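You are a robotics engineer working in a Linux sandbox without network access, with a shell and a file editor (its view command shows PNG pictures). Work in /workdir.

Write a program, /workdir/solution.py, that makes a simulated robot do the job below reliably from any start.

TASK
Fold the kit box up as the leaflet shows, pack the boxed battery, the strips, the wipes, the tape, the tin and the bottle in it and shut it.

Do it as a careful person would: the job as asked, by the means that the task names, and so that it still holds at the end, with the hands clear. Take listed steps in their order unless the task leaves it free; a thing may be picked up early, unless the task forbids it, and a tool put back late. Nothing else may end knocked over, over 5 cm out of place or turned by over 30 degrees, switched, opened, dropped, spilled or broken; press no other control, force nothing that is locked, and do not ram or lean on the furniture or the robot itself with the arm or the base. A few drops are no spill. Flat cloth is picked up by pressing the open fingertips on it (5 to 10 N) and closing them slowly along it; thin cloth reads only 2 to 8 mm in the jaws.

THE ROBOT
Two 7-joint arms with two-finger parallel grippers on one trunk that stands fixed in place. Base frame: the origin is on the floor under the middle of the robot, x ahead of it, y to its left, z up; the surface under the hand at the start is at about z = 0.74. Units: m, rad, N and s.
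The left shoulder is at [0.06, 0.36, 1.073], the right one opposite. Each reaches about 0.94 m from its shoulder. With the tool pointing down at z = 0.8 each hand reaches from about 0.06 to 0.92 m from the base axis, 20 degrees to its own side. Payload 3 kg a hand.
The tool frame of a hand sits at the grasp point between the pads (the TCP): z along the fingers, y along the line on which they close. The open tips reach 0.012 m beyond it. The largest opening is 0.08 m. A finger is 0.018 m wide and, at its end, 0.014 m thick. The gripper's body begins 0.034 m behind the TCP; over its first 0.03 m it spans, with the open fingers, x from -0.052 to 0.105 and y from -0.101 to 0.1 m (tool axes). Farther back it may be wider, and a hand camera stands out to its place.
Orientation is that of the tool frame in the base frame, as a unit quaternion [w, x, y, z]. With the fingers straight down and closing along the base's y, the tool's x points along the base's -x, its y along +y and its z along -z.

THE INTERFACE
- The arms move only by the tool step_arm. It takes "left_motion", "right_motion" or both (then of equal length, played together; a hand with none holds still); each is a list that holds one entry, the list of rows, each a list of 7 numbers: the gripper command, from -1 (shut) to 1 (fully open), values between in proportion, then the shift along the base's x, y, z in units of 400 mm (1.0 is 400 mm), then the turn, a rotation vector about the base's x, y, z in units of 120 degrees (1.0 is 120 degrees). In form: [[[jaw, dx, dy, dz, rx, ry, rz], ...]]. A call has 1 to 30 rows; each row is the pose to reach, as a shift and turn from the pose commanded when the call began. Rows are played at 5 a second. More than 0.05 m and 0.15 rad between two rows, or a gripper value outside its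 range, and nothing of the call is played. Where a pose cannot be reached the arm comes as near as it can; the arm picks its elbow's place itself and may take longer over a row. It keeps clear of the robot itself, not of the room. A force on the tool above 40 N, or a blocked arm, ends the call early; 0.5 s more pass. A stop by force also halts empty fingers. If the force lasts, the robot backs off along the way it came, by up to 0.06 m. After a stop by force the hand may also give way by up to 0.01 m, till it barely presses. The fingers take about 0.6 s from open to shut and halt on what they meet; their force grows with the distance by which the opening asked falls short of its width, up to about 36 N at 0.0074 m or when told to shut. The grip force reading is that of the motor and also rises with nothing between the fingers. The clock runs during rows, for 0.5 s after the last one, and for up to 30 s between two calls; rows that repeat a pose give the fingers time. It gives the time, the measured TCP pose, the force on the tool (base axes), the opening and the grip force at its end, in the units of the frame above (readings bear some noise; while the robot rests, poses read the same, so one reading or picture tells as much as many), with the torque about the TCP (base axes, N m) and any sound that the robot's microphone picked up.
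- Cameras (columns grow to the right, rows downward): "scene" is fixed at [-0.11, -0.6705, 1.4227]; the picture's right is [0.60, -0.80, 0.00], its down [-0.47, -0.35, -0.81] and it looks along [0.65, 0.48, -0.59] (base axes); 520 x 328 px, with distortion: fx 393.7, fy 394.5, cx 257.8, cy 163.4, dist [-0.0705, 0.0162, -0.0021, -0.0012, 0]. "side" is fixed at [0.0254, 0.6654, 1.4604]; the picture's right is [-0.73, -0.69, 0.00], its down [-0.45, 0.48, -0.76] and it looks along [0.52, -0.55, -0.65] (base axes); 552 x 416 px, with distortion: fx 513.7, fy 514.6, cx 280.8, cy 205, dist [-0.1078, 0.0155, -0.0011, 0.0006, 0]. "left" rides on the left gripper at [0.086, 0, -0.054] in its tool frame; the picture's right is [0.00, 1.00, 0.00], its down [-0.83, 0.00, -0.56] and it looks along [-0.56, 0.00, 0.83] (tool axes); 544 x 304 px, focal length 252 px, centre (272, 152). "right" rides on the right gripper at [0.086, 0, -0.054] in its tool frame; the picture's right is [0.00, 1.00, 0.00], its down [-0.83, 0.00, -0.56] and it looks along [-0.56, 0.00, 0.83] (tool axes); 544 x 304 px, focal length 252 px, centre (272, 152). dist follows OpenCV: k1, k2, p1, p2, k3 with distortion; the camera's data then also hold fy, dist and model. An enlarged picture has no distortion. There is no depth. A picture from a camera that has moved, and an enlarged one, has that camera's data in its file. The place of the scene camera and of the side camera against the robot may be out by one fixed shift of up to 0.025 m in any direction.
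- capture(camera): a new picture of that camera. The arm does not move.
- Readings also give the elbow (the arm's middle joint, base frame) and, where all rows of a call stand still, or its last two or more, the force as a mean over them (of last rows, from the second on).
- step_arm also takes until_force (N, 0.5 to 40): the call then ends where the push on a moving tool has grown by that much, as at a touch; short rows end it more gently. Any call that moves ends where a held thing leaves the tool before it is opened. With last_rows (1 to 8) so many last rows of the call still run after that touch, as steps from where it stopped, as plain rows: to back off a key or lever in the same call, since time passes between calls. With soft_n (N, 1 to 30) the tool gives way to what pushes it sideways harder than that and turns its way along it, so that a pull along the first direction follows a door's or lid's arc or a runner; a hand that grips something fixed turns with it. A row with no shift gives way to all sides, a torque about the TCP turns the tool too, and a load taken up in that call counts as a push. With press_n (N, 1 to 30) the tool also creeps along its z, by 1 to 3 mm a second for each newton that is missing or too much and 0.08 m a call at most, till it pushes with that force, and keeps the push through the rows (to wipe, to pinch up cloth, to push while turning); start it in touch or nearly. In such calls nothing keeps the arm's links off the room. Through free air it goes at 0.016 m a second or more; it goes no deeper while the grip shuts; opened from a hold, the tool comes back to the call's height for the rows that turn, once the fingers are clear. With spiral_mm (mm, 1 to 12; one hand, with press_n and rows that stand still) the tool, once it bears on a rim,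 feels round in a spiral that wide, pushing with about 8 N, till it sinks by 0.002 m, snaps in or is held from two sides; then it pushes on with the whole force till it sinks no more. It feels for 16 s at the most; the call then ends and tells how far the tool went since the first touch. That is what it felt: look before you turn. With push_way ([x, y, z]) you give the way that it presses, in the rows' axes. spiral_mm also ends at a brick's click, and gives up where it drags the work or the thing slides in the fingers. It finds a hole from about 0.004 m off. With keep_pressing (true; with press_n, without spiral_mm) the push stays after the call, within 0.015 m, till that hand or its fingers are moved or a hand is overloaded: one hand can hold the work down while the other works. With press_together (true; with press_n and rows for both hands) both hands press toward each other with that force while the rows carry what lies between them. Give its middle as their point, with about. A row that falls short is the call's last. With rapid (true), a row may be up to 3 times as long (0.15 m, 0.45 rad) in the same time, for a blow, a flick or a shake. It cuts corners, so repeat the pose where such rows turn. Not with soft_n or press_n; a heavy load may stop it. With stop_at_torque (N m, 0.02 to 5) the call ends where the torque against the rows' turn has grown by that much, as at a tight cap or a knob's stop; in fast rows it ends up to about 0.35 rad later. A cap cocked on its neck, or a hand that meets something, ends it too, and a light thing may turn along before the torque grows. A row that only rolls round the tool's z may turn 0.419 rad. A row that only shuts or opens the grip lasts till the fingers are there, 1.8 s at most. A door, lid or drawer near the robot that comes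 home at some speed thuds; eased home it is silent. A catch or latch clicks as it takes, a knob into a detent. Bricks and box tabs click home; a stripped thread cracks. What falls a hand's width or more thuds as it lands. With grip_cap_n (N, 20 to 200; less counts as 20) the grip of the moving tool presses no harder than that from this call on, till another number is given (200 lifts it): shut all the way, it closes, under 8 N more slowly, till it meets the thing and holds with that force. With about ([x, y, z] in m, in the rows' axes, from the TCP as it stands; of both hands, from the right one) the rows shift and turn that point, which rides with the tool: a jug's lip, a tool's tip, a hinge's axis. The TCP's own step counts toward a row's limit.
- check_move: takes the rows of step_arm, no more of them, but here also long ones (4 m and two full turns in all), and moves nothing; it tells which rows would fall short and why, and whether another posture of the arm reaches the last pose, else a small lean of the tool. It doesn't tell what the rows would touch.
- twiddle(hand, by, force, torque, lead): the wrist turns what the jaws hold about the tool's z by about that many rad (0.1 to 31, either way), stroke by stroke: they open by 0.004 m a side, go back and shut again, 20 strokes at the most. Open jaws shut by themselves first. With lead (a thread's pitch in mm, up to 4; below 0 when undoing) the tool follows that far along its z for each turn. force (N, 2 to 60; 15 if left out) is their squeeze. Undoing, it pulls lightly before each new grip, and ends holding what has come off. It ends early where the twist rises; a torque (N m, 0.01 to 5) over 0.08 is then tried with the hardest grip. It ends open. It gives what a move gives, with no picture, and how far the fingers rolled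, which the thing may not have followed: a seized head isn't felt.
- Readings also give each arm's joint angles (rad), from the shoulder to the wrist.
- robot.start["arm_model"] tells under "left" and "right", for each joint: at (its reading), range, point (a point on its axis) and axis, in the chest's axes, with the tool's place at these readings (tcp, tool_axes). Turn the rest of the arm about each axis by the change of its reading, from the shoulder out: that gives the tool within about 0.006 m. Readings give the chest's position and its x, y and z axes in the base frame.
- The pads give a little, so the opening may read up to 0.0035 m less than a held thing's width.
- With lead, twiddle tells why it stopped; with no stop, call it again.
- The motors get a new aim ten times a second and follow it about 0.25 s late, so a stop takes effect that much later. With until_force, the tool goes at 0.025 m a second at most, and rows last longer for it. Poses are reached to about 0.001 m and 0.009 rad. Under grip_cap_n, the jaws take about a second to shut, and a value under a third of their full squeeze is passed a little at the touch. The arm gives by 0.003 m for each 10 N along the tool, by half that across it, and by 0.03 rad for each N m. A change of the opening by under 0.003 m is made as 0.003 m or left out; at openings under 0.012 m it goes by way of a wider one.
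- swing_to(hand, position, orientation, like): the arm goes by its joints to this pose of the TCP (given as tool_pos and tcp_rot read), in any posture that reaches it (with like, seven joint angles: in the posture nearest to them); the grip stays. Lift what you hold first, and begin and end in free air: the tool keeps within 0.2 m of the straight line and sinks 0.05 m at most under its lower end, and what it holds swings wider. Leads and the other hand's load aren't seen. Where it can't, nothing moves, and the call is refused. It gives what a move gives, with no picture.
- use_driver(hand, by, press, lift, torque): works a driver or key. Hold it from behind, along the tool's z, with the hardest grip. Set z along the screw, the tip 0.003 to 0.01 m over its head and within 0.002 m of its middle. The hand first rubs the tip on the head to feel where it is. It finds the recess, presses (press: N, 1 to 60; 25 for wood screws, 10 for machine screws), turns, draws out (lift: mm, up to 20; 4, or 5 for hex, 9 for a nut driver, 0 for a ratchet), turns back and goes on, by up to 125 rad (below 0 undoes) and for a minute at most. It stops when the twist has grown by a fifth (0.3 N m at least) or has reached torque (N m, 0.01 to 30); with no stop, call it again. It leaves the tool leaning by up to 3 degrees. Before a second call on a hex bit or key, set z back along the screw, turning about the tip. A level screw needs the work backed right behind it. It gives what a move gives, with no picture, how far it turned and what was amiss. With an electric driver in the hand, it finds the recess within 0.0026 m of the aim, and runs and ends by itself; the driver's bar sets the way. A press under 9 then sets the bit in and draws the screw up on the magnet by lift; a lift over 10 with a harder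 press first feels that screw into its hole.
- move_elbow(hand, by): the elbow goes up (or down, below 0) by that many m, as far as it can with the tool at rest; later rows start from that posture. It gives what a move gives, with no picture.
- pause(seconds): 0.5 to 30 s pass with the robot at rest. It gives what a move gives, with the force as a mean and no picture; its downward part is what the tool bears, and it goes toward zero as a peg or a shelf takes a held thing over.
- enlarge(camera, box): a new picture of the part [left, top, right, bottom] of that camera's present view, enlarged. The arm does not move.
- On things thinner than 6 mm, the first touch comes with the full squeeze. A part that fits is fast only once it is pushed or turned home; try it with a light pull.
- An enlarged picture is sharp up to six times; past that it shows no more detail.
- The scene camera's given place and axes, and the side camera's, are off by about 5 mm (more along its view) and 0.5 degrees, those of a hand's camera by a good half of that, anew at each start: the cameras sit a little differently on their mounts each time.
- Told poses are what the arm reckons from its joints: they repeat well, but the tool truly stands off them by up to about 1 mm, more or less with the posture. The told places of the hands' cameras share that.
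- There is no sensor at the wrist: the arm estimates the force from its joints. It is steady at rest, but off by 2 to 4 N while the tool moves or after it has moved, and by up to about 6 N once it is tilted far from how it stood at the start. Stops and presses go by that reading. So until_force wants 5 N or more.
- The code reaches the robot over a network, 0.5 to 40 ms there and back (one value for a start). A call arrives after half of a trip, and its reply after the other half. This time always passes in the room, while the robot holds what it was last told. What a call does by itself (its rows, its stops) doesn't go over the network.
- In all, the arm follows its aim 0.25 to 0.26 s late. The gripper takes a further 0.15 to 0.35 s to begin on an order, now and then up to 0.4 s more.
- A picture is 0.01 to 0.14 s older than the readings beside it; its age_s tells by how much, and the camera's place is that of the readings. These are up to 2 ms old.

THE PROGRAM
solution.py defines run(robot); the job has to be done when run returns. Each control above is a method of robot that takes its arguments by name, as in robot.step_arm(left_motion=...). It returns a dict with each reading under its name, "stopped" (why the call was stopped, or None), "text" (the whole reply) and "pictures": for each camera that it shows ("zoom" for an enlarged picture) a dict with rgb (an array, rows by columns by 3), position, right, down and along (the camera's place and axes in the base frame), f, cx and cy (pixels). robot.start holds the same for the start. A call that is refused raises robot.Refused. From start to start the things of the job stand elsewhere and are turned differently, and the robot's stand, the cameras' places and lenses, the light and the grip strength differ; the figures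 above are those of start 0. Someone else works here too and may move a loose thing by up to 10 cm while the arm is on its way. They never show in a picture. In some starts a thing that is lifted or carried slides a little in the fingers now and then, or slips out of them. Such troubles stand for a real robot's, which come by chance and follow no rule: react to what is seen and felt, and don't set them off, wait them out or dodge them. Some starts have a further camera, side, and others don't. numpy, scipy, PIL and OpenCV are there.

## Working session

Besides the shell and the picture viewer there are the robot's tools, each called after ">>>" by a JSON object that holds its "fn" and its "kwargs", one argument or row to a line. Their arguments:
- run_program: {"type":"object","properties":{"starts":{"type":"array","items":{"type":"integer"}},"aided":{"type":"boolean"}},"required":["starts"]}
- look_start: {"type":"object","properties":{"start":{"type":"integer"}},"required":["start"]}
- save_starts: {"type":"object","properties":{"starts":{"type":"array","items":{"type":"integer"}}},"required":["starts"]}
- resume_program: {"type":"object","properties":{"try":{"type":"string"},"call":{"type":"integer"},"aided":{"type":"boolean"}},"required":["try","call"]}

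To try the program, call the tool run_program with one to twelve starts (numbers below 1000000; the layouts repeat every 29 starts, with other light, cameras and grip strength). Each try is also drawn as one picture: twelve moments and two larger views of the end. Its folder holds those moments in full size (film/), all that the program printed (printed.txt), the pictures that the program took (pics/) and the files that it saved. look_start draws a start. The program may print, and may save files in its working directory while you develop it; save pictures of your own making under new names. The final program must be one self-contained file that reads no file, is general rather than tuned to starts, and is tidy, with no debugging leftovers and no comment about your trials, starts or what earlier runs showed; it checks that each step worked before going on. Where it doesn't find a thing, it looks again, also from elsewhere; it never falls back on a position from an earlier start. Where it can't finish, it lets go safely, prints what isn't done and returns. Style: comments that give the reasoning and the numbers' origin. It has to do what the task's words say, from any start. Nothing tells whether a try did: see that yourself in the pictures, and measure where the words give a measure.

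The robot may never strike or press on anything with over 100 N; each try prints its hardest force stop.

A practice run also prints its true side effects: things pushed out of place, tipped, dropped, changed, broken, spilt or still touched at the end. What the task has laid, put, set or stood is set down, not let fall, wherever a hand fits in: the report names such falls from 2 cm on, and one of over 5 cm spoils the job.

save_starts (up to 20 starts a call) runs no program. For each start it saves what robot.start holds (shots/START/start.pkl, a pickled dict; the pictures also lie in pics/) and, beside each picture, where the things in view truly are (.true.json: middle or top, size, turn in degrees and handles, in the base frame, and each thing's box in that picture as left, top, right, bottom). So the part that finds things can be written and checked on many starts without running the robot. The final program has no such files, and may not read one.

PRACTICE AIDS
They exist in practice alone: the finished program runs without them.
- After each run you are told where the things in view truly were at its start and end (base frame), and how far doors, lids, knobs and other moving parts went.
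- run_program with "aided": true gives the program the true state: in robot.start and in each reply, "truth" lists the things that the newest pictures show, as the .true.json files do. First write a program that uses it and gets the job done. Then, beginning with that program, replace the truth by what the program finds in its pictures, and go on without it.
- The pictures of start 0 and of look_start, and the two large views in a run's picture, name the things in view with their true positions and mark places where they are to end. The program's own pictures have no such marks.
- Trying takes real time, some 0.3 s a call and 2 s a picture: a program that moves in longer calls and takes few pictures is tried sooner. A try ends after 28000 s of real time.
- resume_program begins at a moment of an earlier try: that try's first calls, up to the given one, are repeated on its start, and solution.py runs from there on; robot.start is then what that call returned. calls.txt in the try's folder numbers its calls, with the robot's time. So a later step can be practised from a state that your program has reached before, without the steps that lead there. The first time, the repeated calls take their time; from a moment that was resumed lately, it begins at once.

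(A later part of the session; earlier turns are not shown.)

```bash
        show(self, 'pinched', hand, self.F)  # DEV
        if arms.opening(hand) < 1.2:
            raise Upset('the flap is not between the fingers')
        arms.move(hand, *[self.box.pose(*grip(a)) for a in np.linspace(start, 63, 21)[1:]])
        arms.pause(6)
        arms.move(hand, *[self.box.pose(*grip(a)) for a in range(60, 23, -3)])
        arms.move(hand, opening=50)
        p, R = self.tip(hand)
        arms.move(hand, self.box.pose(p - R[:, 2] * 45, R))
        show(self, 'clear', hand)  # DEV

    def fold_back(self):
        """Raises the back wall against the ears. The lid's weight takes it down to about 30 degrees again."""
        arms, F, B = self.arms, self.F, self.B

        def lifting(slope):
            """The lid's own crease springs by 8 to 12 degrees. Leaning back, the finger reaches under the lid's end."""
            lid = np.interp(slope, (10, 35, 88, 102), (0, 8, 8, 12))
            return self.on_lid(slope - lid, lid, attitude(90, np.interp(slope, (10, 25, 90), (33, 43, 0)), 90))

        # The empty tray would tip, so F holds it by the front wall.
        start = self.folds.get('back', 0) + self.folds.get('lid', 0)
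        self.hover({F: ((0, -85.7), attitude(0), 40), B: ((50, 160), attitude(0), 0)})
        self.check()
        self.descend(F, [0, -85.7, 30], attitude(0))
        arms.move(F, opening=0, grip_cap_n=20)
        if self.folds['far back ear'] < 95 and start < 20:
            self.tuck_back_ears()
        if start < 14:
            self.raise_lid(start)
        # The finger has to begin under the lid's end: higher up it would push on the flap and buckle the lid.
        start = max(10, start - 8)
        p, R = self.box.unpose(lifting(start))
        self.hover({B: (p + [0, 30, 0], R, 0)}, 160)
        self.descend(B, p + [0, 30, 0], R)
        show(self, 'under', B)  # DEV
        arms.move(B, *[lifting(slope) for slope in np.linspace(start, 88, 9)], lifting(102), step=10)
        show(self, 'up', B)  # DEV
        arms.pause(2)
        arms.move(B, *[lifting(slope) for slope in (88, 75, 60, 48)], step=20)
        p, R = self.tip(B)
        arms.move(B, self.box.pose(p + [0, 40, 0], R))
        arms.move(F, opening=50)
        self.folds.update(GUESSES['back'][0])
        self.inspect(*GUESSES['back'])
        # A back wall that jams halfway rests near 14 degrees, and the lid's crease has given instead. After two attempts
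        # that will do for packing, as the wall is pushed up by itself when the box is shut.
        if self.folds['back'] + (self.folds['lid'] if self.attempt > 1 else 0) < 20:
            raise Upset('the back wall did not come up')

    def push_back_up(self):
        """The wings pass over the ears only while the back wall is upright, so B pushes that up by itself and stays there."""
        arms, F, B, R, toe = self.arms, self.F, self.B, attitude(-90, 45, -90), TIP - [9, 0, 0]
        # The finger lifts the lid's end until the back wall is steep, and then slides down to that wall.
        back, lid = self.folds['back'], self.folds['lid'] + 4
        way = [self.on_lid(slope - lid, lid, attitude(90, 40, 90)) for slope in np.arange(max(back + lid - 14, 12), 90, 7)]
        way += [self.behind_back(a, max(33, 50 * sin(a) - 8)) for a in np.linspace(max(back - 8, 82 - lid), 90, 8)]
        p, Q = self.box.unpose(way[0])
        # The elbows have to pass over the shoulders. Left to themselves they may go round, which winds joint 1 up to its end.
        for hand, v, facing in ((F, -110, R), (B, p[1] + 30, Q)):
            pose = eased(hand, *self.box.pose([0, v, max(260, self.top() + 40)], facing), 20)
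            arms.swing(hand, pose, like=(0, 0, 0, 2.5, 0.9, 1.0, -2.2))
        self.hover({F: ((0, -110), R, 0), B: (p + [0, 30, 0], Q, 0)}, max(220, self.top() + 30))
        self.check()
        # F is a stop before the front wall, or B's push would slide the box.
        self.descend(F, [0, -100, 45], R, toe)
        arms.move(F, self.box.pose([0, -91, 45], R, toe), step=3)
        self.descend(B, p + [0, 30, 0], Q)
        arms.move(B, *way[:-8], way[-8], step=11)  # DEV
        show(self, 'slid down', B, F)  # DEV
        arms.move(B, *way[-7:], step=11)  # DEV
        #F arms.move(B, *way, step=11)
        show(self, 'upright', B, F)  # DEV

    def behind_back(self, back, w, camera=90, lean=40):
        """A corner of the shut fingers against the back wall, at the height w: turning about it doesn't drag the box."""
        # Leaning over the box, the finger has to stand off, as it then meets the wall's top.
        off = 45 * cos(back) + (52 - w) * max(sin(-lean), 0)
        return self.box.pose([0, 90.5 + off, w], attitude(camera, lean, 90), TIP + [-9, 13, 0])

    def shut(self):
        """B brings the lid over and holds it; F tucks the flap in behind the inner wall and presses the lid home."""
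        self.push_back_up()
        arms, at, F, B = self.arms, self.box.pose, self.F, self.B
        toe, heel, flap = TIP - [9, 0, 0], TIP + [9, 0, 0], min(self.folds['flap'], 80)

        def tucking(lid, flap, off=0):
            """F's fingertips on the flap's outside, 26 mm from its crease, with the back wall upright."""
            p = [0, 89, 51.5] + 168 * along(90 + lid) + 26 * along(90 + lid + flap) + (1.5 + off) * along(lid + flap)
            return at(p, attitude(-90, 25, -90), toe)

        # B's fingers stay behind the wall, as the stop for F's push, while its palm turns over the lid and brings it down.
        # The palm's end, 101 mm out and 46 up, holds the lid at 72 degrees, with the flap's edge just above the front wall.
        arms.move(B, *[self.behind_back(90, 42, 90 - 15 * k, 40 - 2 * k) for k in range(7)], twist=4)
        show(self, 'turned', B, F)  # DEV
        arms.move(B, *[self.behind_back(90, w, 0, lean) for w, lean in ((42, 20), (39, 10), (36, -4))], twist=3, step=3)
        show(self, 'palm', B, F)  # DEV
        # Bent to 106 degrees, the flap's edge has passed over the wall top; 5 more degrees of the lid catch it behind that.
        arms.move(F, at([0, -115, 48], attitude(-90, 45, -90), toe), tucking(72, flap, 30), step=15)
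        arms.move(F, tucking(72, flap, 5), step=8)
        states = ((72, flap), (72, max(flap, 85)), (72, 95), (73, 106), (75, 106), (77.5, 104))
        arms.move(F, *[tucking(*state) for state in states], step=2)
        show(self, 'tucked', F, B)  # DEV
        # The palm follows, so that the lid can't spring up while F goes round to its top and presses it down to the walls.
        arms.move(B, self.behind_back(90, 36, 0, -12.5), twist=2)
        show(self, 'follow', B, F)  # DEV
        p, R = self.tip(F)
        arms.move(F, at(p + [0, -20, 4], R), step=5)
        R = attitude(-90, 33, -90)
        arms.move(F, at(p + [0, -20, 45], R), at([0, -62, 98], R, heel), step=15)
        show(self, 'off flap', F, B)  # DEV
        arms.move(F, *[at([0, -66, w], R, heel) for w in (80, 52)], step=2.5)
        show(self, 'pressed', F, B)  # DEV
        arms.pause(5)
        p, Q = self.tip(B)
        arms.move(B, at(p + [0, 8, 45], Q), at(p + [0, 80, 100], Q), step=20)
        arms.move(F, at([0, -66, 62], R, heel), step=3)
        self.folds.update(GUESSES['lid'][0])
        # The lid is given time to spring open before it is believed to be shut.
        self.stand_back()
        arms.pause(5)
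        if not self.is_shut():
            raise Upset('the lid has not stayed shut')

    def is_shut(self):
        """Within 2 degrees of level, the lid's end is less than 6 mm up and the flap is well inside."""
        slope, likeness = lid_slope(self.inspect(*GUESSES['lid']), self.box)
        log('lid slope', slope, round(likeness, 2))  # DEV
        return likeness > 0.8 and slope > 178


# ---------------------------------------------------------------- carrying and packing

# Where each item goes (u, v, heading of its length): one layer, with 6 mm around it and the fingers as it is set
# down in this order, and clear of where the wings and the flap come in.
SLOTS = {'battery': (-40, -26, 0), 'strips': (-5, 40, 90), 'wipes': (50, 5, 0),
         'tape': (53, -47, 90), 'tin': (54, 54, 90), 'bottle': (-60, 40, 90)}
# The fingertips take an item 7 mm above its foot, which puts the pads on the middle of its sides.
GRIP_HEIGHT = 7.0
# `rise` is the fingertips' height over the item's middle. A plain grasp is upright and across the item's width.
Grasp = collections.namedtuple('Grasp', 'cost hand R rise width opening plain')
# What is merely awkward costs up to about 30; what is out of reach, or would make the hand meet something, 60 or more.
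TOO_DEAR = 55


class Packer(Bench):
    """Moves the box and the items. The items' places, and the hands' on the way, are in the base frame."""

    def make_room(self):
        """Slides the box to where the hands reach it and clear the leaflet; items that lie in the way go aside first."""
        to_fold = [name for name in STEPS if name not in self.done]
        for _ in range(6):
            goal, blocked = plan_place(self.box, self.folds, to_fold, self.leaflet, self.edge, self.span, self.loose(),
                                       self.misses)
            if to_fold[0] == 'back':
                # What the raised lid would put out of reach has to go aside now.
                raised = box_points(self.box, {**self.folds, 'back': 33})
                blocked += [name for name, spot in self.loose().items() if self.choose_grasp(name, spot, raised).cost > TOO_DEAR]
            log('plan', goal.origin[:2].round(), round(goal.yaw), blocked)  # DEV
            if blocked:
                self.put_aside(blocked[0], goal)
            elif goal is not self.box:
                self.slide(goal)
            else:
                return
            self.inspect()

    def slide(self, goal):
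        """The table grips the card better than the fingers do, so the box is led by its near side, at 30 mm/s."""
        arms, hand, R = self.arms, self.B, turn([0, 1, 0], 6) @ attitude(90)
        # The grip is level with the middle of the weight. Once the lid is raised, it also has to clear that and the items.
        p = np.array([109, -15, 32] if 'back' in self.folds else [109, 50, 22])
        self.park(self.F)
        self.hover({hand: (p, R, 50)})
        self.check()
        self.descend(hand, p, R)
        arms.move(hand, opening=0, grip_cap_n=30)
        show(self, 'pinched', hand)  # DEV
        if not 1.2 < arms.opening(hand) < 12:
            raise Upset('the side wall is not between the fingers')
        places = slide_way(self.box, goal, 7)
        try:
            arms.move(hand, *[place.pose(p + UP, R) for place in places], step=6, twist=2, carrying=True)
        finally:
            self.settle(min(places, key=lambda place: np.linalg.norm(place.pose(p, R)[0] - arms.pose(hand)[0])))
        show(self, 'slid', hand)  # DEV
        arms.move(hand, opening=40)

    def obstacles(self, but, card=None):
        """Points on everything but that item; `card` stands for the box's, if it is thought of as lying otherwise."""
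        others = [item_points(name, spot) for name, spot in self.items.items() if name != but]
        return np.vstack([box_points(self.box, self.folds) if card is None else card, self.clutter, *others])

    def strain(self, hand, tips, R, opening, points):
        """What a pose costs for being near the end of the arm's reach, or near the points or the leaflet."""
        pose, blocks = (tips - R @ TIP, R), hand_blocks(opening)
        reach, least = stretch(hand, pose)
        cost = 60 * (abs(wrist_roll(hand, pose)) > 160 or not least - 35 < reach < REACH + 5)
        cost += max(0, reach - REACH + 20, least - reach) / 4
        # The fingers may graze, as they feel their way down; the body has to keep 6 mm off.
        gap = min(gap_to(points, pose, blocks[:-4]) + 3, gap_to(points, pose, blocks[-4:]) - 3,
                  self.leaflet.gap(hand_corners(tips, R)).min() - 5)
        return cost + 100 * (gap < 3) + max(0, 14 - gap) / 4

    @staticmethod
    def pinches(name, axes):
        """The ways to pinch an item: the camera's heading, the width, and how far its faces are out of line.

        Up to the 29 degrees that friction bears, an item turns into line as the fingers shut.
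        """
        length, width, height, _ = ITEMS[name]
        ways = [] if name in ROUND else [(1, width, (0, 16, -16))]
        if axes[2, 2] < 0.6:
            ways.append((2, height, (0,)))
        if name in ('wipes', 'strips'):
            # Only these are short enough for the jaws.
            ways.append((0, length, (0,)))
        sides = [(bearing(axes[:, k]) + a + skew, size, np.hypot(skew, np.arcsin(axes[2, k] * 0.999) / DEG))
                 for k, size, skews in ways for a in (90, 270) for skew in skews]
        if name in ROUND:
            sides += [(a, width, abs(np.arcsin(heading(a + 90) @ axes[:, 2] * 0.999)) / DEG) for a in range(0, 360, 15)]
        return sides

    def choose_grasp(self, name, spot, card=None):
        """The plainest grip that the arm reaches and that keeps the hand off the box, the leaflet and the other things.

        Best is upright, with the camera toward the robot and 11 mm to spare on each side of the item.
        """
        _, width, height, _ = ITEMS[name]
        hand, points, grasps, best = nearest_hand(spot.middle), self.obstacles(name, card), [], None
        points = points[np.linalg.norm((points - spot.middle)[:, :2], axis=1) < 260]
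        leans = [(0, 0), (15, 0), (-15, 0), (28, 0), (-28, 0)] + ([] if spot.tilt is None else [(12, 90), (12, -90)])
        for (camera, across, skew), (lean, aside), spare, shallow in itertools.product(
                self.pinches(name, item_axes(spot)), leans, (22, 10, 5), (0, 5)):
            cost = abs(wrap(camera - 180)) / 120 + 3 * (lean != 0) + abs(lean) / 15 + 4 * (across != width) + skew / 3
            cost += 60 * (skew > 38) + {22: 0, 10: 1, 5: 4}[spare] + shallow / 2 + 4 * (aside != 0)
            opening = min(across + spare + skew / 2, 80)
            # Leaning, the fingers' lowest corner has to stay off the ground.
            corner = max((opening / 2 + 14) * sin(lean) - 5, 0) if aside else 9 * abs(sin(lean))
            grasps.append(Grasp(cost, hand, attitude(camera, lean, camera + aside), GRIP_HEIGHT - height / 2 + corner + shallow,
                                across, opening, lean == 0 and across == width))
        for grasp in sorted(grasps, key=lambda g: g.cost):
            if best and grasp.cost >= best.cost:
                break
            cost = grasp.cost + self.strain(hand, spot.middle + UP * grasp.rise, grasp.R, grasp.opening, points)
            if not best or cost < best.cost:
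                best = grasp._replace(cost=cost)
        return best

    def travel(self, hand, p, R, opening=None):
        """Brings the fingertips to p, everywhere as low as is clear by 8 mm: what slips then doesn't fall far."""
        arms, name, (q, Q) = self.arms, self.held.get(hand), self.arms.aim[hand]
        q, points, opening = q + Q @ TIP, self.obstacles(name), arms.jaw[hand] if opening is None else opening
        blocks, lowest = hand_blocks(arms.opening(hand) if name else 80), 70
        if name:
            # A flat item hangs 10 mm below the fingertips at most, a tilted one 30.
            flat = self.items[name].tilt is None
            x, y, low = (ITEMS[name][0] / 2 + 3, arms.opening(hand) / 2 + 3, 10) if flat else (55, 36, 30)
            blocks, lowest = np.vstack([blocks, (-x, x, -y, y, TIP[2] + low)]), 35 + low
        corners, line = np.array([q, p]), self.box.local(np.linspace(q, p, 30))
        if name and self.folds.get('back', 0) > 10 and (abs(line[:, :2] - (0, 200)) < (130, 80)).all(1).any():
            # Down the middle of the raised lid, a thing that slips slides between the ears into the tray.
            corners = np.array([q, *[self.box.point([0, np.clip(v, 100, 300), 0]) for v in line[[0, -1], 1]], p])
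        gone = np.r_[0, np.cumsum(np.linalg.norm(np.diff(corners[:, :2], axis=0), axis=1) + 1e-6)]
        turns = [Q] + [row[1] for row in arms.route(hand, [(p - R @ TIP, R)], step=25 * np.linalg.norm(p - q) / gone[-1] + 1)]
        tips = np.column_stack([np.interp(np.linspace(0, gone[-1], len(turns)), gone, values) for values in corners.T])
        for tip, T in zip(tips, turns):
            for z in TABLE + np.arange(lowest, 330, 8):
                tip[2] = z
                if gap_to(points, (tip - T @ TIP, T), blocks) > 8 and self.leaflet.gap(hand_corners(tip, T)).min() > 8:
                    break
        # Each row also clears what its neighbours have to, and the way rises and falls by 30 mm a row at most.
        tips[[0, -1], 2] = np.maximum(tips[[0, -1], 2], (q[2] - 30, p[2]))
        apart = abs(np.subtract.outer(*[np.arange(len(tips))] * 2))
        tips[:, 2] = (tips[:, 2] - 30 * np.maximum(apart - 1, 0)).max(1)
        # The arm follows late and would cut the corner, so it stays for a row before it goes down.
        down = [(tip, R) for tip in np.linspace(tips[-1], p, 2 + int((tips[-1, 2] - p[2]) / 15))]
        arms.go({hand: [(tip - T @ TIP, T, opening) for tip, T in [*zip(tips, turns), *down]]}, carrying=bool(name))

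    def park(self, hand):
        """Out of the other hand's way, with the tray in view."""
        (p, R), y = self.tip(hand), SHOULDERS[hand][1]
        goal = np.array([max(380, self.box.origin[0] - 100), y + 40 * np.sign(y), TABLE + 290])
        if np.linalg.norm(self.arms.aim[hand][0] - goal) > 30:
            self.arms.go({hand: [self.box.pose([p[0], p[1], max(p[2], self.top() + 40)], R), (goal, attitude(180, 12, 0))]})
            self.arms.unwind(hand)

    def seek(self, name):
        """Looks for an item that isn't where it was: from above the box, then all over the table."""
        self.stand_back()
        if not self.find_items([self.view(hand) for hand in HANDS], [name], 200):
            return True
        return any(not self.find_items(self.look_round(stations), [name])
                   for stations in (SURVEY[:2], SURVEY[2:] + SURVEY[:1], SECOND_LOOK + SURVEY[:1]))

    def approach(self, name):
        """Goes to just above the item and answers with the grasp, once a look from there has confirmed it."""
        for _ in range(5):
            spot = self.items[name]
            grasp = self.choose_grasp(name, spot)
            log('grasp', name, spot.middle.round(), round(spot.yaw), f'cost {grasp.cost:.1f}', grasp.hand, round(bearing(grasp.R[:, 0])), round(grasp.opening), round(grasp.rise, 1), grasp.plain)  # DEV
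            if grasp.cost > TOO_DEAR:
                raise Upset(f'there is no room to take the {name}')
            self.park(other(grasp.hand))
            self.travel(grasp.hand, spot.middle + UP * 61, grasp.R, grasp.opening)
            if spot.tilt is not None:
                return grasp
            # It may have been moved by up to 100 mm while the hand was on its way.
            view = self.view(grasp.hand)
            spots = [s for s in find_item(view, name, spot.middle[2] - ITEMS[name][2] / 2, spot.middle, 130) if s.score > 0.6]
            item_seen(self, name, spots, view)  # DEV
            if spots:
                self.items[name] = found = min(spots, key=lambda s: np.linalg.norm(s.middle - spot.middle))
                spin = 0 if name in ROUND else wrap(found.yaw - spot.yaw, 180)
                if np.linalg.norm(found.middle - spot.middle) < 10 and abs(spin) < 10:
                    return grasp._replace(R=turn(UP, spin) @ grasp.R)
            elif name in self.dropped:
                # It may lie upside down; its shape has just been seen there.
                return grasp
            elif not self.seek(name):
                break
        raise Upset(f'no picture from close by shows the {name}')

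    def pick(self, name):
        arms, grasp = self.arms, self.approach(name)
        hand, R, spot = grasp.hand, grasp.R, self.items[name]
        # A fallen item's pose is less sure, and it may be caught askew.
        tcp, unsure = spot.middle + UP * grasp.rise - R @ TIP, 0 if spot.tilt is None else 5
        arms.move(hand, (tcp + UP * 45, R), (tcp + UP * (22 + 3 * unsure), R), step=15)
        if not self.lower(hand, tcp, R, 2 + unsure):
            raise Upset(f'a finger met something beside the {name}')
        # The lightest grip spares the cartons. It and the pads give, so the opening reads a little under the width.
        arms.move(hand, opening=0, grip_cap_n=20)
        show(self, 'gripped', hand)  # DEV
        if not -6 < arms.opening(hand) - grasp.width < 3 + unsure:
            raise Upset(f'the fingers have missed the {name}')
        self.held[hand] = name
        arms.move(hand, (tcp + UP * 20, R), step=10, carrying=True)
        return grasp

    def lower(self, hand, tcp, R, slack=2.0):
        """Feels down to this pose; answers whether it came within `slack` of it before it met something."""
        for _ in range(3):
            before = self.arms.pose(hand)[0][2]
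            if self.arms.move(hand, (tcp, R), step=5, until_force=8, may_stop=True, carrying=hand in self.held):
                return True
            if 'left the tool' in self.arms.last['stopped']:
                raise Upset('the fingers have lost their load')
            # The force reading is off by up to 4 N in a move, so a stop is believed only if the next one comes at once.
            if before - self.arms.pose(hand)[0][2] < 1 and self.arms.force(hand)[2] > 8:
                break
        return self.arms.pose(hand)[0][2] - tcp[2] < slack

    def set_down(self, name, grasp, middle, R, spare):
        """Sets the held item down with its middle at this place, and opens the fingers by `spare`."""
        arms, hand, tilted, anyhow = self.arms, grasp.hand, self.items[name].tilt is not None, self.attempt > 2
        tcp = middle + UP * grasp.rise - R @ TIP
        # The way ends with the item's foot 6 mm above its neighbours' tops, unless it hangs askew or may come to lie on them.
        self.travel(hand, tcp + R @ TIP + UP * (62 if tilted or anyhow else 26), R)
        if not arms.holds(hand):
            raise Upset(f'the {name} slipped from the fingers')
        # An item that has slid in the fingers lands up to 13 mm early. If its place is taken again and again, it goes on
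        # top of what lies there: the box has room for two layers.
        if not self.lower(hand, tcp, R, 35 if tilted else 24 if anyhow else 14):
            raise Upset(f'something is in the way under the {name}')
        show(self, 'set', hand)  # DEV
        short = UP * max(arms.pose(hand)[0][2] - tcp[2], 0)
        middle, tcp = middle + short * (short[2] > 14), tcp + short
        arms.move(hand, opening=min(grasp.width + spare, 80))
        del self.held[hand]
        self.items[name] = Spot(middle, bearing(R[:, 0]) + 90 * (grasp.width != ITEMS[name][1]), 1)
        arms.move(hand, (tcp + UP * 25, R), step=8)
        arms.go({hand: [(tcp + UP * 75, R)]})

    def free_place(self, name, goal):
        """The nearest spot where an item is out of the way of the box, as that goes to its goal, and easy to take again."""
        spot, (length, _, height, _) = self.items[name], ITEMS[name]
        grasp = self.choose_grasp(name, spot)
        places = block(np.arange(self.edge[0] + 60, 820, 15), np.arange(self.span[1] + 15, self.span[0] - 15, -15),
                       (TABLE + height / 2,))
        places = places[(np.linalg.norm(places[:, :2] - SHOULDERS[grasp.hand], axis=1) < REACH) & (self.leaflet.gap(places) > 40)]
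        floor = Floor({**self.folds, 'back': 0, 'lid': 0}, [n for n in STEPS if n not in self.done])
        others = np.vstack([self.clutter, *[item_points(n, s) for n, s in self.items.items() if n != name]])
        # It keeps 15 mm from the box, and from other things the 25 that a finger needs.
        room = [floor.gap(stage.local(places)) - 15 for stage in slide_way(self.box, goal, 5)]
        room.append(np.linalg.norm(places[:, None, :2] - others[None, :, :2], axis=2).min(1) - 25)
        costs = np.linalg.norm(places - spot.middle, axis=1) / 100 + 2 * np.maximum(length / 2 - np.min(room, 0), 0)
        beside = Floor(self.folds).gap(self.box.local(places))
        if 'front' in self.done:
            # In the shadow of a wall the item would be hard to make out.
            costs += np.maximum(length / 2 + 60 - beside, 0) / 25
        if not grasp.plain:
            # The hand won't stand as it does when it takes the item again, so its body needs room all round.
            costs += np.maximum(115 - np.minimum(beside, self.leaflet.gap(places)), 0) / 5
        least, best, raised = TOO_DEAR, None, box_points(self.box, {**self.folds, 'back': max(33, self.folds.get('back', 0))})
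        for k in np.argsort(costs)[:250]:
            if costs[k] >= least - 0.5:
                break
            for yaw in (0,) if name in ROUND else (0, 90):
                cost = costs[k] + self.choose_grasp(name, Spot(places[k], yaw, 1), raised).cost
                if cost < least:
                    least, best = cost, Spot(places[k], yaw, 1)
        return best

    def put_aside(self, name, goal):
        """Moves an item to a free place on the table, and lays it flat there if it is tilted."""
        spot, place = self.items[name], self.free_place(name, goal)
        if place is None:
            self.misses.append(goal.origin)
            raise Upset(f'there is no room to put the {name} aside')
        log('aside', name, place.middle, place.yaw)  # DEV
        grasp = self.pick(name)
        camera = bearing(self.choose_grasp(name, place).R[:, 0])
        if grasp.width != ITEMS[name][1]:
            camera += 90 if camera % 360 < 180 else -90
        R, across = grasp.R, grasp.R[:, 1]
        if spot.tilt is not None and grasp.width != ITEMS[name][2]:
            # The hand leans to level the item, by no more than keeps its camera above the other items.
            mine, its = [np.arctan2(np.cross(UP, way) @ across, way[2]) / DEG for way in (-R[:, 2], item_axes(spot)[:, 2])]
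            R = turn(across, np.clip(mine - its, -20, 20) - mine) @ R
        self.set_down(name, grasp, place.middle, turn(UP, camera - bearing(R[:, 0])) @ R, 14)

    def look_at(self, near):
        """Pictures of this place from four sides, spread over the wrist's range, and from as low as is clear."""
        hand, views = nearest_hand(near), []
        cameras = -wrist_roll(hand, (near, attitude(0))) + np.array([-125, -42, 42, 125])
        for height in (max(self.top() + 40, 170), 280):
            # The camera looks back under the hand by 34 degrees, whose tangent is 0.67.
            places = near[:2] - SHOULDERS[hand] + [heading(a)[:2] * (0.67 * height - 40) for a in cameras]
            places = SHOULDERS[hand] + places / np.maximum(np.linalg.norm(places, axis=1, keepdims=True) / (REACH - 20), 1)
            stations = [(np.r_[p, TABLE + height], attitude(a)) for p, a in zip(places, cameras)]
            if all(self.leaflet.gap(hand_corners(*station)).min() > 30 for station in stations):
                break
        self.park(other(hand))
        q, Q = self.arms.aim[hand]
        self.arms.go({hand: [(np.r_[q[:2], max(q[2], TABLE + height + 12)], Q)]})
        for p, R in stations if self.arms.rolled(hand) < 0 else stations[::-1]:
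            self.arms.go({hand: [(p - R @ TIP, R, 0)]})
            views.append(self.view(hand))
        return views

    def locate(self, name):
        """Looks at the place where an item was lost, and again if it shows up elsewhere. It may have moved packed ones."""
        for _ in range(4):
            near = self.items[name].middle
            views = self.look_at(near)
            self.find_items(views, [packed for packed in self.done if packed in ITEMS], 40)
            others = {n: spot for n, spot in self.items.items() if n != name and n not in self.dropped}
            spot = find_fallen(views, name, near, solids(self.box, self.folds), others, self.could_lie)
            fallen_seen(self, name, spot)  # DEV
            self.park(nearest_hand(near))
            # A poor match is believed only if the item isn't seen anywhere else, and the sooner if it has stayed in place.
            if (not spot or spot.score < 0.55) and self.seek(name):
                continue
            if not spot or spot.score < (0.3 if np.linalg.norm((spot.middle - near)[:2]) < 15 else 0.45):
                break
            self.items[name] = spot
            if np.linalg.norm((spot.middle - near)[:2]) < 70:
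                return spot
        raise Upset(f'no picture from close by shows the {name}')

    def uncover(self, name):
        """Slides the box away from an item under its lid or against a wall, if that helps. The flat blank took that room."""
        spot = self.items[name]
        u, v, _ = self.box.local(spot.middle)
        way = np.array([-np.sign(u), 0, 0] if abs(u) > 125 and v > -89 else [0, -np.sign(v), 0])
        for far in np.arange(30, 211 if way[1] < 0 else 71, 20):
            place = Frame(*self.box.point(way * far)[:2], self.box.yaw, self.box.mirror)
            if self.choose_grasp(name, spot._replace(tilt=None), box_points(place, self.folds)).cost < 12:
                log('  uncover', way * far)  # DEV
                self.slide(place)
                self.inspect(*GUESSES['back'] if 'back' in self.folds else ())
                return True
        return False

    def drag(self, name):
        """A fingertip on its top draws an item to where it can be taken; one that stands on edge tips over."""
        spot, (length, width, height, _) = self.items[name], ITEMS[name]
        hand, axes, points = nearest_hand(spot.middle), item_axes(spot), self.obstacles(name)
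        half = np.min(np.array([length, width, height]) / 2 / np.maximum(abs(axes[2]), 0.01))
        top, on_edge = spot.middle + UP * half, axes[2, 2] < 0.6
        own = np.array([[-length / 2, length / 2, -width / 2, width / 2, height / 2 - 4]]) * (0.85 if name in ROUND else 1)

        def cost(shift):
            moved = spot._replace(middle=spot.middle + shift - UP * (half - height / 2), tilt=None if on_edge else spot.tilt)
            jammed = max(0, -gap_to(points, (moved.middle, attitude(spot.yaw)), own))
            return np.linalg.norm(shift) / 10 + (200 + jammed if jammed > 3 else self.choose_grasp(name, moved).cost)

        if on_edge:
            shift = min([heading(bearing(axes[:, 2])) * far for far in (35, -35)], key=cost)
        else:
            shift = min([heading(a) * far for a in range(0, 360, 30) for far in (5, 10, 20, 35)], key=cost)
        strain, R = min(((max(self.strain(hand, p, attitude(a), 0, points) for p in (top, top + shift)), attitude(a))
                         for a in range(0, 360, 30)), key=lambda s: s[0])
        log('  drag', (shift @ self.box.axes).round(), round(cost(shift)), 'strain', round(strain), on_edge)  # DEV
        if strain > TOO_DEAR:
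            raise Upset(f'there is no room to get at the {name}')
        self.travel(hand, top + UP * 50, R, 0)
        self.arms.move(hand, (top + UP * 15 - R @ TIP, R), step=10)
        self.lower(hand, top - UP * 6 - R @ TIP, R)
        show(self, 'on top', hand)  # DEV
        self.arms.move(hand, (self.arms.aim[hand][0] + shift - UP * 2, R), step=4, may_stop=True)
        show(self, 'dragged', hand)  # DEV
        self.lift(hand)

    def recover(self, name):
        """Works on a fallen item until it lies flat on the table, to be taken and set down like any other."""
        for _ in range(6):
            spot = self.locate(name)
            flat = Spot(np.r_[spot.middle[:2], TABLE + ITEMS[name][2] / 2], spot.yaw, spot.score)
            free, level = self.choose_grasp(name, spot).cost < TOO_DEAR, spot.tilt[2, 2]
            outside = (abs(self.box.local(spot.middle)[:2] - (0, 30)) > (106, 120)).any() and spot.middle[2] < TABLE + 36
            room = Floor(self.folds).gap(self.box.local(spot.middle))
            if outside and not free and self.uncover(name):
                continue
            if not free or level < 0.6 and room > 30:
                self.drag(name)
            elif level < cos(20) or spot.middle[2] > flat.middle[2] + 7 or room < 10 or self.choose_grasp(name, flat).cost > 30:
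                # It is tilted, lies on something, or is hemmed in.
                self.put_aside(name, self.box)
            else:
                self.items[name] = flat
                return
        raise Upset(f'the {name} cannot be taken up again')

    def in_place(self, name):
        """Within the room that the other items leave it; after three attempts, anywhere clear of the wings and the flap."""
        spot, (u, v, yaw) = self.items[name], SLOTS[name]
        if self.attempt > 2:
            return (abs(self.box.local(item_points(name, spot)) - (0, 4, 0)) < (95, 82, 48)).all()
        askew = 0 if name in ROUND else abs(wrap(spot.yaw - self.box.yaw - yaw, 180))
        return np.linalg.norm(self.box.local(spot.middle)[:2] - (u, v)) < 8 and askew < 8

    def pack(self, name):
        """Takes an item to its place in the tray, and looks whether it lies there."""
        if name not in self.items:
            if not self.seek(name):
                raise Upset(f'no picture shows the {name}')
            self.clutter = away_from(self.clutter, name, self.items[name])
        grasp = self.choose_grasp(name, self.items[name])
        if self.in_place(name) or grasp.cost > TOO_DEAR and self.in_tray(name):
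            return
        # The tray has room only for a plain grasp, so an item that allows none is first put where it does.
        if not grasp.plain:
            self.put_aside(name, self.box)
        grasp = self.pick(name)
        if not grasp.plain:
            raise Upset(f'the grip on the {name} is too awkward for the tray')
        if not self.in_tray(name):
            self.check(other(grasp.hand))
        (u, v, yaw), half, card = SLOTS[name], ITEMS[name][2] / 2, box_points(self.box, self.folds)
        # Of the two ways round, the hand takes the one that its wrist has room for and that keeps its camera off the lid.
        _, R = min([self.box.pose([u, v, CARD + GRIP_HEIGHT], attitude(camera)) for camera in {yaw, -yaw}],
                   key=lambda pose: abs(wrist_roll(grasp.hand, pose)) + 140 * (gap_to(card, pose, hand_blocks(0)[-4:]) < 3))
        middle = self.box.point([u, v, CARD + half])
        self.set_down(name, grasp, middle, R, 5)
        self.dropped.discard(name)
        view = self.view(grasp.hand)
        spots = [s for s in find_item(view, name, self.items[name].middle[2] - half, middle, 20) if s.score > 0.55]
        item_seen(self, name, spots, view)  # DEV
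        if spots:
            self.items[name] = spots[0]
        if not self.in_place(name):
            raise Upset(f'the {name} did not come to lie in place')

    def count_items(self):
        """A last look into the tray. What isn't seen there is sought on the table, and has to be packed again."""
        views = self.inspect()
        for name in ITEMS:
            near = self.items[name].middle
            spots = [s for view in views for s in find_item(view, name, TABLE + CARD, near, 20) if s.score > 0.4]
            log('count', name, [round(s.score, 2) for s in spots])  # DEV
            if not spots:
                self.seek(name)
            if not self.in_tray(name):
                self.done.remove(name)


# ---------------------------------------------------------------- the whole job

class Job(Folder, Packer):
    """Goes through the steps, and after an upset brings the hands and what is known back to where a step can begin."""

    def let_go(self):
        """Sets down what a hand still holds, notes what it has lost, and takes both hands clear."""
        arms = self.arms
        for hand in HANDS:
            arms.aim[hand] = arms.pose(hand)
            name = self.held.get(hand)
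            if name and arms.holds(hand):
                p, R = self.items[name].middle + UP * (GRIP_HEIGHT - ITEMS[name][2] / 2), arms.pose(hand)[1]
                self.travel(hand, p + UP * 65, R)
                self.lower(hand, p + UP * 9 * abs(R[2, 0]) - R @ TIP, R)
            elif name:
                self.items[name] = Spot(np.r_[arms.pose(hand)[0][:2], TABLE + 10], 0, 0)
                self.dropped.add(name)
            if arms.jaw[hand] < arms.opening(hand) - 0.7:
                # The fingers stand wider than they are told to, so they hold something.
                arms.move(hand, opening=min(arms.opening(hand) + (10 if name else 30), 80), may_stop=True)
            self.held.pop(hand, None)
        # The arm that reaches farther lies over the other one, so it rises first.
        for hand in sorted(HANDS, key=lambda h: -arms.pose(h)[0][0]):
            # A wrist at the end of its range rolls back on the way, or it could follow no move at all.
            (p, R), back = arms.pose(hand), np.clip(arms.rolled(hand), -138, 138) - arms.rolled(hand)
            with contextlib.suppress(Upset):
                arms.move(hand, *[(p + UP * 30 * k, turn(UP, back * k) @ R) for k in (1 / 3, 1)],
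                          step=8, free=True, may_stop=True)
        for hand in HANDS:
            # With its first joint at the end (2.86 rad), an arm rises as far as it can and then swings clear by its joints.
            if abs(arms.joints(hand)[0]) > 2.75:
                p, R = arms.aim[hand]
                with contextlib.suppress(Upset):
                    arms.move(hand, (np.r_[p[:2], max(p[2], TABLE + 300)], R), step=20)
                arms.swing(hand, (np.array([440, 0.7 * SHOULDERS[hand][1], TABLE + 330]), attitude(180)))

    def take_stock(self, name):
        """Looks at what has come of the last attempt at this step, and takes up what has fallen."""
        if name in PANELS and name not in GUESSES:
            self.measure(name)
        elif name != 'lid':
            # A thing that has fallen on the lid may have knocked it down.
            self.inspect(*GUESSES.get('back' if name in ITEMS else name, ()))
        for fallen in sorted(self.dropped):
            # In the last attempt, what lies in the tray may stay as it has fallen.
            if self.attempt < 5 or not self.in_tray(fallen):
                self.recover(fallen)

    def step(self, name):
        if name == 'survey':
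            return self.survey()
        if self.attempt:
            if name == 'lid' and self.is_shut():
                return
            self.take_stock(name)
        if name in ITEMS and self.folds['back'] + self.folds['lid'] < 20:
            self.done.remove('back')
            raise Upset('the back wall has been knocked down')
        # From one item to the next the box stays where it is.
        if name not in ITEMS or name == 'battery' or self.attempt:
            self.make_room()
        if name in ITEMS:
            self.pack(name)
        elif name.startswith(('near', 'far')):
            {'side': self.fold_side, 'ear': self.fold_ear, 'wing': self.fold_wing}[name.split()[-1]](name)
        else:
            {'front': self.fold_front, 'flap': self.fold_flap, 'back': self.fold_back, 'count': self.count_items,
             'lid': self.shut}[name]()

    def work(self):
        """Goes through the steps in their order, with six attempts at each."""
        attempts = collections.Counter()
        while len(self.done) < len(STEPS):
            name = next(name for name in STEPS if name not in self.done)
            self.attempt = attempts[name]
            attempts[name] += 1
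            try:
                log(f'==== {name} #{self.robot.n} t={self.arms.last["clock"]:.0f}')  # DEV
                if self.attempt:
                    self.let_go()
                self.step(name)
                self.done.append(name)
                self.misses, self.arms.cramped = [], 0
            except Exception as why:
                # A refused call, or a picture that nothing can be made of, is dealt with like any other upset.
                log('!!!! UPSET', repr(why)[:110], [f.name for f in traceback.extract_tb(why.__traceback__)[2:]])  # DEV
                #F print(f'{name}, attempt {self.attempt + 1}: {why}')
                if 'out of reach' in str(why) and name in PANELS:
                    self.misses.append(self.box.origin)
                if self.attempt >= 5:
                    return self.give_up()
        print('The box is folded, packed and shut.')

    def give_up(self):
        with contextlib.suppress(Exception):
            self.let_go()
        with contextlib.suppress(Exception):
            self.arms.go({hand: [(np.r_[p[:2], max(p[2], TABLE + 260)], R)] for hand, (p, R) in self.arms.aim.items()})
        print('Not done:', ', '.join(name for name in STEPS if name not in self.done))
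E
python3 dev/p.py <<'E'
@@ job
        arms, at, hand, R, part = self.arms, self.box.pose, self.F, attitude(0), TIP - [0, 13, 0]
==
        arms, hand, R, part = self.arms, self.F, attitude(0), TIP - [0, 13, 0]
E
python3 dev/quiet.py tmp/new.py
(python3 dev/replay.py tmp/new.py new $(ls runs | grep ^086 | head -6) & python3 dev/replay.py tmp/new.py new $(ls runs | grep ^086 | tail -6); wait)
```

```text
Traceback (most recent call last):
  File "/workdir/dev/replay.py", line 31, in <module>
    G={}; exec(compile(open(sys.argv[1]).read(),sys.argv[1],'exec'),G); j=G['Job'](R()); play=j.arms.play
               ~~~~~~~^^^^^^^^^^^^^^^^^^^^^^^^^^^^^^^^^^^^^^^^^^^^^
  File "tmp/new.py", line 469
    for name, (R, t) in frames.items():
    ^^^
IndentationError: expected an indented block after 'for' statement on line 468
Traceback (most recent call last):
  File "/workdir/dev/replay.py", line 31, in <module>
    G={}; exec(compile(open(sys.argv[1]).read(),sys.argv[1],'exec'),G); j=G['Job'](R()); play=j.arms.play
               ~~~~~~~^^^^^^^^^^^^^^^^^^^^^^^^^^^^^^^^^^^^^^^^^^^^^
  File "tmp/new.py", line 469
    for name, (R, t) in frames.items():
    ^^^
IndentationError: expected an indented block after 'for' statement on line 468
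```

```bash
cd /workdir; ls dev; cat dev/final.py; cat dev/quiet.py; cat dev/replay.py; cat dev/mk.sh
```

```text
allmock.sh
chunks.py
cm.py
core.py
core_v1.py
d1.py
d2.py
d3.py
d4.py
d5.py
d6.py
data.py
dbg.py
dl.sh
ears.py
f1.py
final.py
head.py
j1.py
j2.py
j3.py
job.py
job_v1.py
job_v2a.py
job_v2b.py
job_v3_straddle.py
job_v4.py
l.sh
last.sh
layouts.py
lg.sh
lib0.py
mk.sh
mock.py
mont.py
ortho.py
overview.py
p.py
packopt.py
packopt2.py
piv.py
plan.py
quiet.py
replay.py
solution_082.py
sv.py
t1.py
t10.py
t11.py
t12.py
t13.py
t14.py
t15.py
t16.py
t17.py
t18.py
t19.py
t2.py
t20.py
t21.py
t3.py
t4.py
t5.py
t6.py
t7.py
t8.py
t9.py
things.py
tl.py
tt.py
vision.py
x.py
x1.py
x2.py
x3.py
x4.py
x5.py
x6.py
x7.py
xc.py
xc2.py
xd.py
xw.py
"""builds the clean solution.py"""
import re
s=open('/workdir/dev/head.py').read()
for f in ('core','vision','things','plan','job'):
    for l in open(f'/workdir/dev/{f}.py'):
        if l.rstrip().endswith('# DEV'): continue
        s+=re.sub(r'^(\s*)#F ',r'\1',l)
s=s.rstrip('\n')+'\n\n\ndef run(robot):\n    Job(robot).work()\n'
assert not re.search(r'\b(log|show|seen|keep|item_seen|fallen_seen|peek|zoom)\(',s) and 'DEV' not in s
open('/workdir/solution.py','w').write(s)
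exec(compile(s,'solution.py','exec'),{})
print(len(s.splitlines()),'lines; longest',max(map(len,s.splitlines())))
import re
# the reference build keeps the DEV split of moves, so that it follows the recorded calls
s=open('/workdir/dev/head.py').read()
for f in ('core','vision','things','plan','job'): s+=open(f'/workdir/dev/{f}.py').read()
s+='\nimport traceback\nlog=show=seen=keep=item_seen=fallen_seen=lambda *a,**k:None\n'
s=s.replace('self.robot.n','0')
import sys; open(sys.argv[1],'w').write(s)
"""replay.py SOLUTION TAG RUN_startS... : feeds recorded replies to a clean build; stores a digest of each call's arguments"""
import sys,pickle,re,numpy as np,time,io,contextlib
class End(BaseException): pass
def flat(x):
    if isinstance(x,dict): return [y for k in sorted(x) for y in [k]+flat(x[k])]
    if isinstance(x,(list,tuple,np.ndarray)): return [y for a in x for y in flat(a)]
    return [x if isinstance(x,str) else round(float(x),7)+0.0]
for run in sys.argv[3:]:
    t0=time.time(); d='/workdir/runs/'+run
    st=pickle.load(open(d+'/states.pkl','rb')); views=iter(pickle.load(open(d+'/views.pkl','rb'))); log=open(d+'/log.txt').read()
    kinds=[(int(l.split()[0]),l.split()[3]) for l in open(d+'/calls.txt') if l[0].isdigit() and l.split()[3] in('step_arm','swing_to','pause')]
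    drops=[(n,int(k)) for n,k in re.findall(r'DROP (\w+) (\d+)/',log)]
    calls=[]
    class R:
        class Refused(Exception): pass
        start=st[0]['arms']['last']
        def go(s,kind,kw):
            calls.append((kind,flat(kw)))
            if not kinds: raise End
            if kinds[0][1]!=kind:
                if kind=='swing_to': raise s.Refused('not recorded')
                raise End
            return st[kinds.pop(0)[0]]['arms']['last']
        def step_arm(s,**kw): return s.go('step_arm',kw)
        def swing_to(s,**kw): return s.go('swing_to',kw)
        def pause(s,**kw): return s.go('pause',kw)
        def capture(s,camera):
            calls.append(('capture',[camera])); v=next(views,None)
            if v is None or v['hand']!=camera: raise End
            return {'pictures':{camera:v['picture']}}
    G={}; exec(compile(open(sys.argv[1]).read(),sys.argv[1],'exec'),G); j=G['Job'](R()); play=j.arms.play
    def play2(routes,may_stop=False,carrying=False,**o):
        hand=next(iter(routes)); name=j.held.get(hand)
        if drops and carrying and name==drops[0][0] and name==next(n for n in G['STEPS'] if n not in j.done) and len(routes[hand])>8:
            rows=routes[hand]; k=drops.pop(0)[1]
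            play({hand:rows[:k]+[(p,Q,min(80,j.arms.opening(hand)+12)) for p,Q,_ in rows[k:k+3]]},True); j.arms.pause(1)
            raise G['Upset']('forced drop')
        return play(routes,may_stop,carrying,**o)
    j.arms.play=play2; out=io.StringIO()
    with contextlib.suppress(End),contextlib.redirect_stdout(out): j.work()
    pickle.dump(calls,open(f'/workdir/tmp/calls_{sys.argv[2]}_{run}.pkl','wb')); note=''
    if sys.argv[2]!='ref':
        ref=pickle.load(open(f'/workdir/tmp/calls_ref_{run}.pkl','rb'))
        same=lambda a,b:a[0]==b[0] and len(a[1])==len(b[1]) and all(x==y if isinstance(x,str) or isinstance(y,str) else abs(x-y)<1e-5 for x,y in zip(a[1],b[1]))
        bad=[k for k,(a,b) in enumerate(zip(ref,calls)) if not same(a,b)]
        note='SAME' if not bad and len(ref)==len(calls) else f'DIFFERS at {bad[:4]} of {len(ref)}/{len(calls)} '+out.getvalue()[-300:]
    print(run,len(calls),'calls; left',len(kinds),'done',j.done[-1:],f'{time.time()-t0:.0f}s',note,flush=True)
#!/bin/bash
cd /workdir; cat dev/core.py dev/dbg.py dev/vision.py dev/things.py dev/plan.py dev/job.py dev/x.py > solution.py; python3 -c "exec(open('solution.py').read())"; python3 -m pyflakes solution.py 2>/dev/null | grep -i undefined; date +%T
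```

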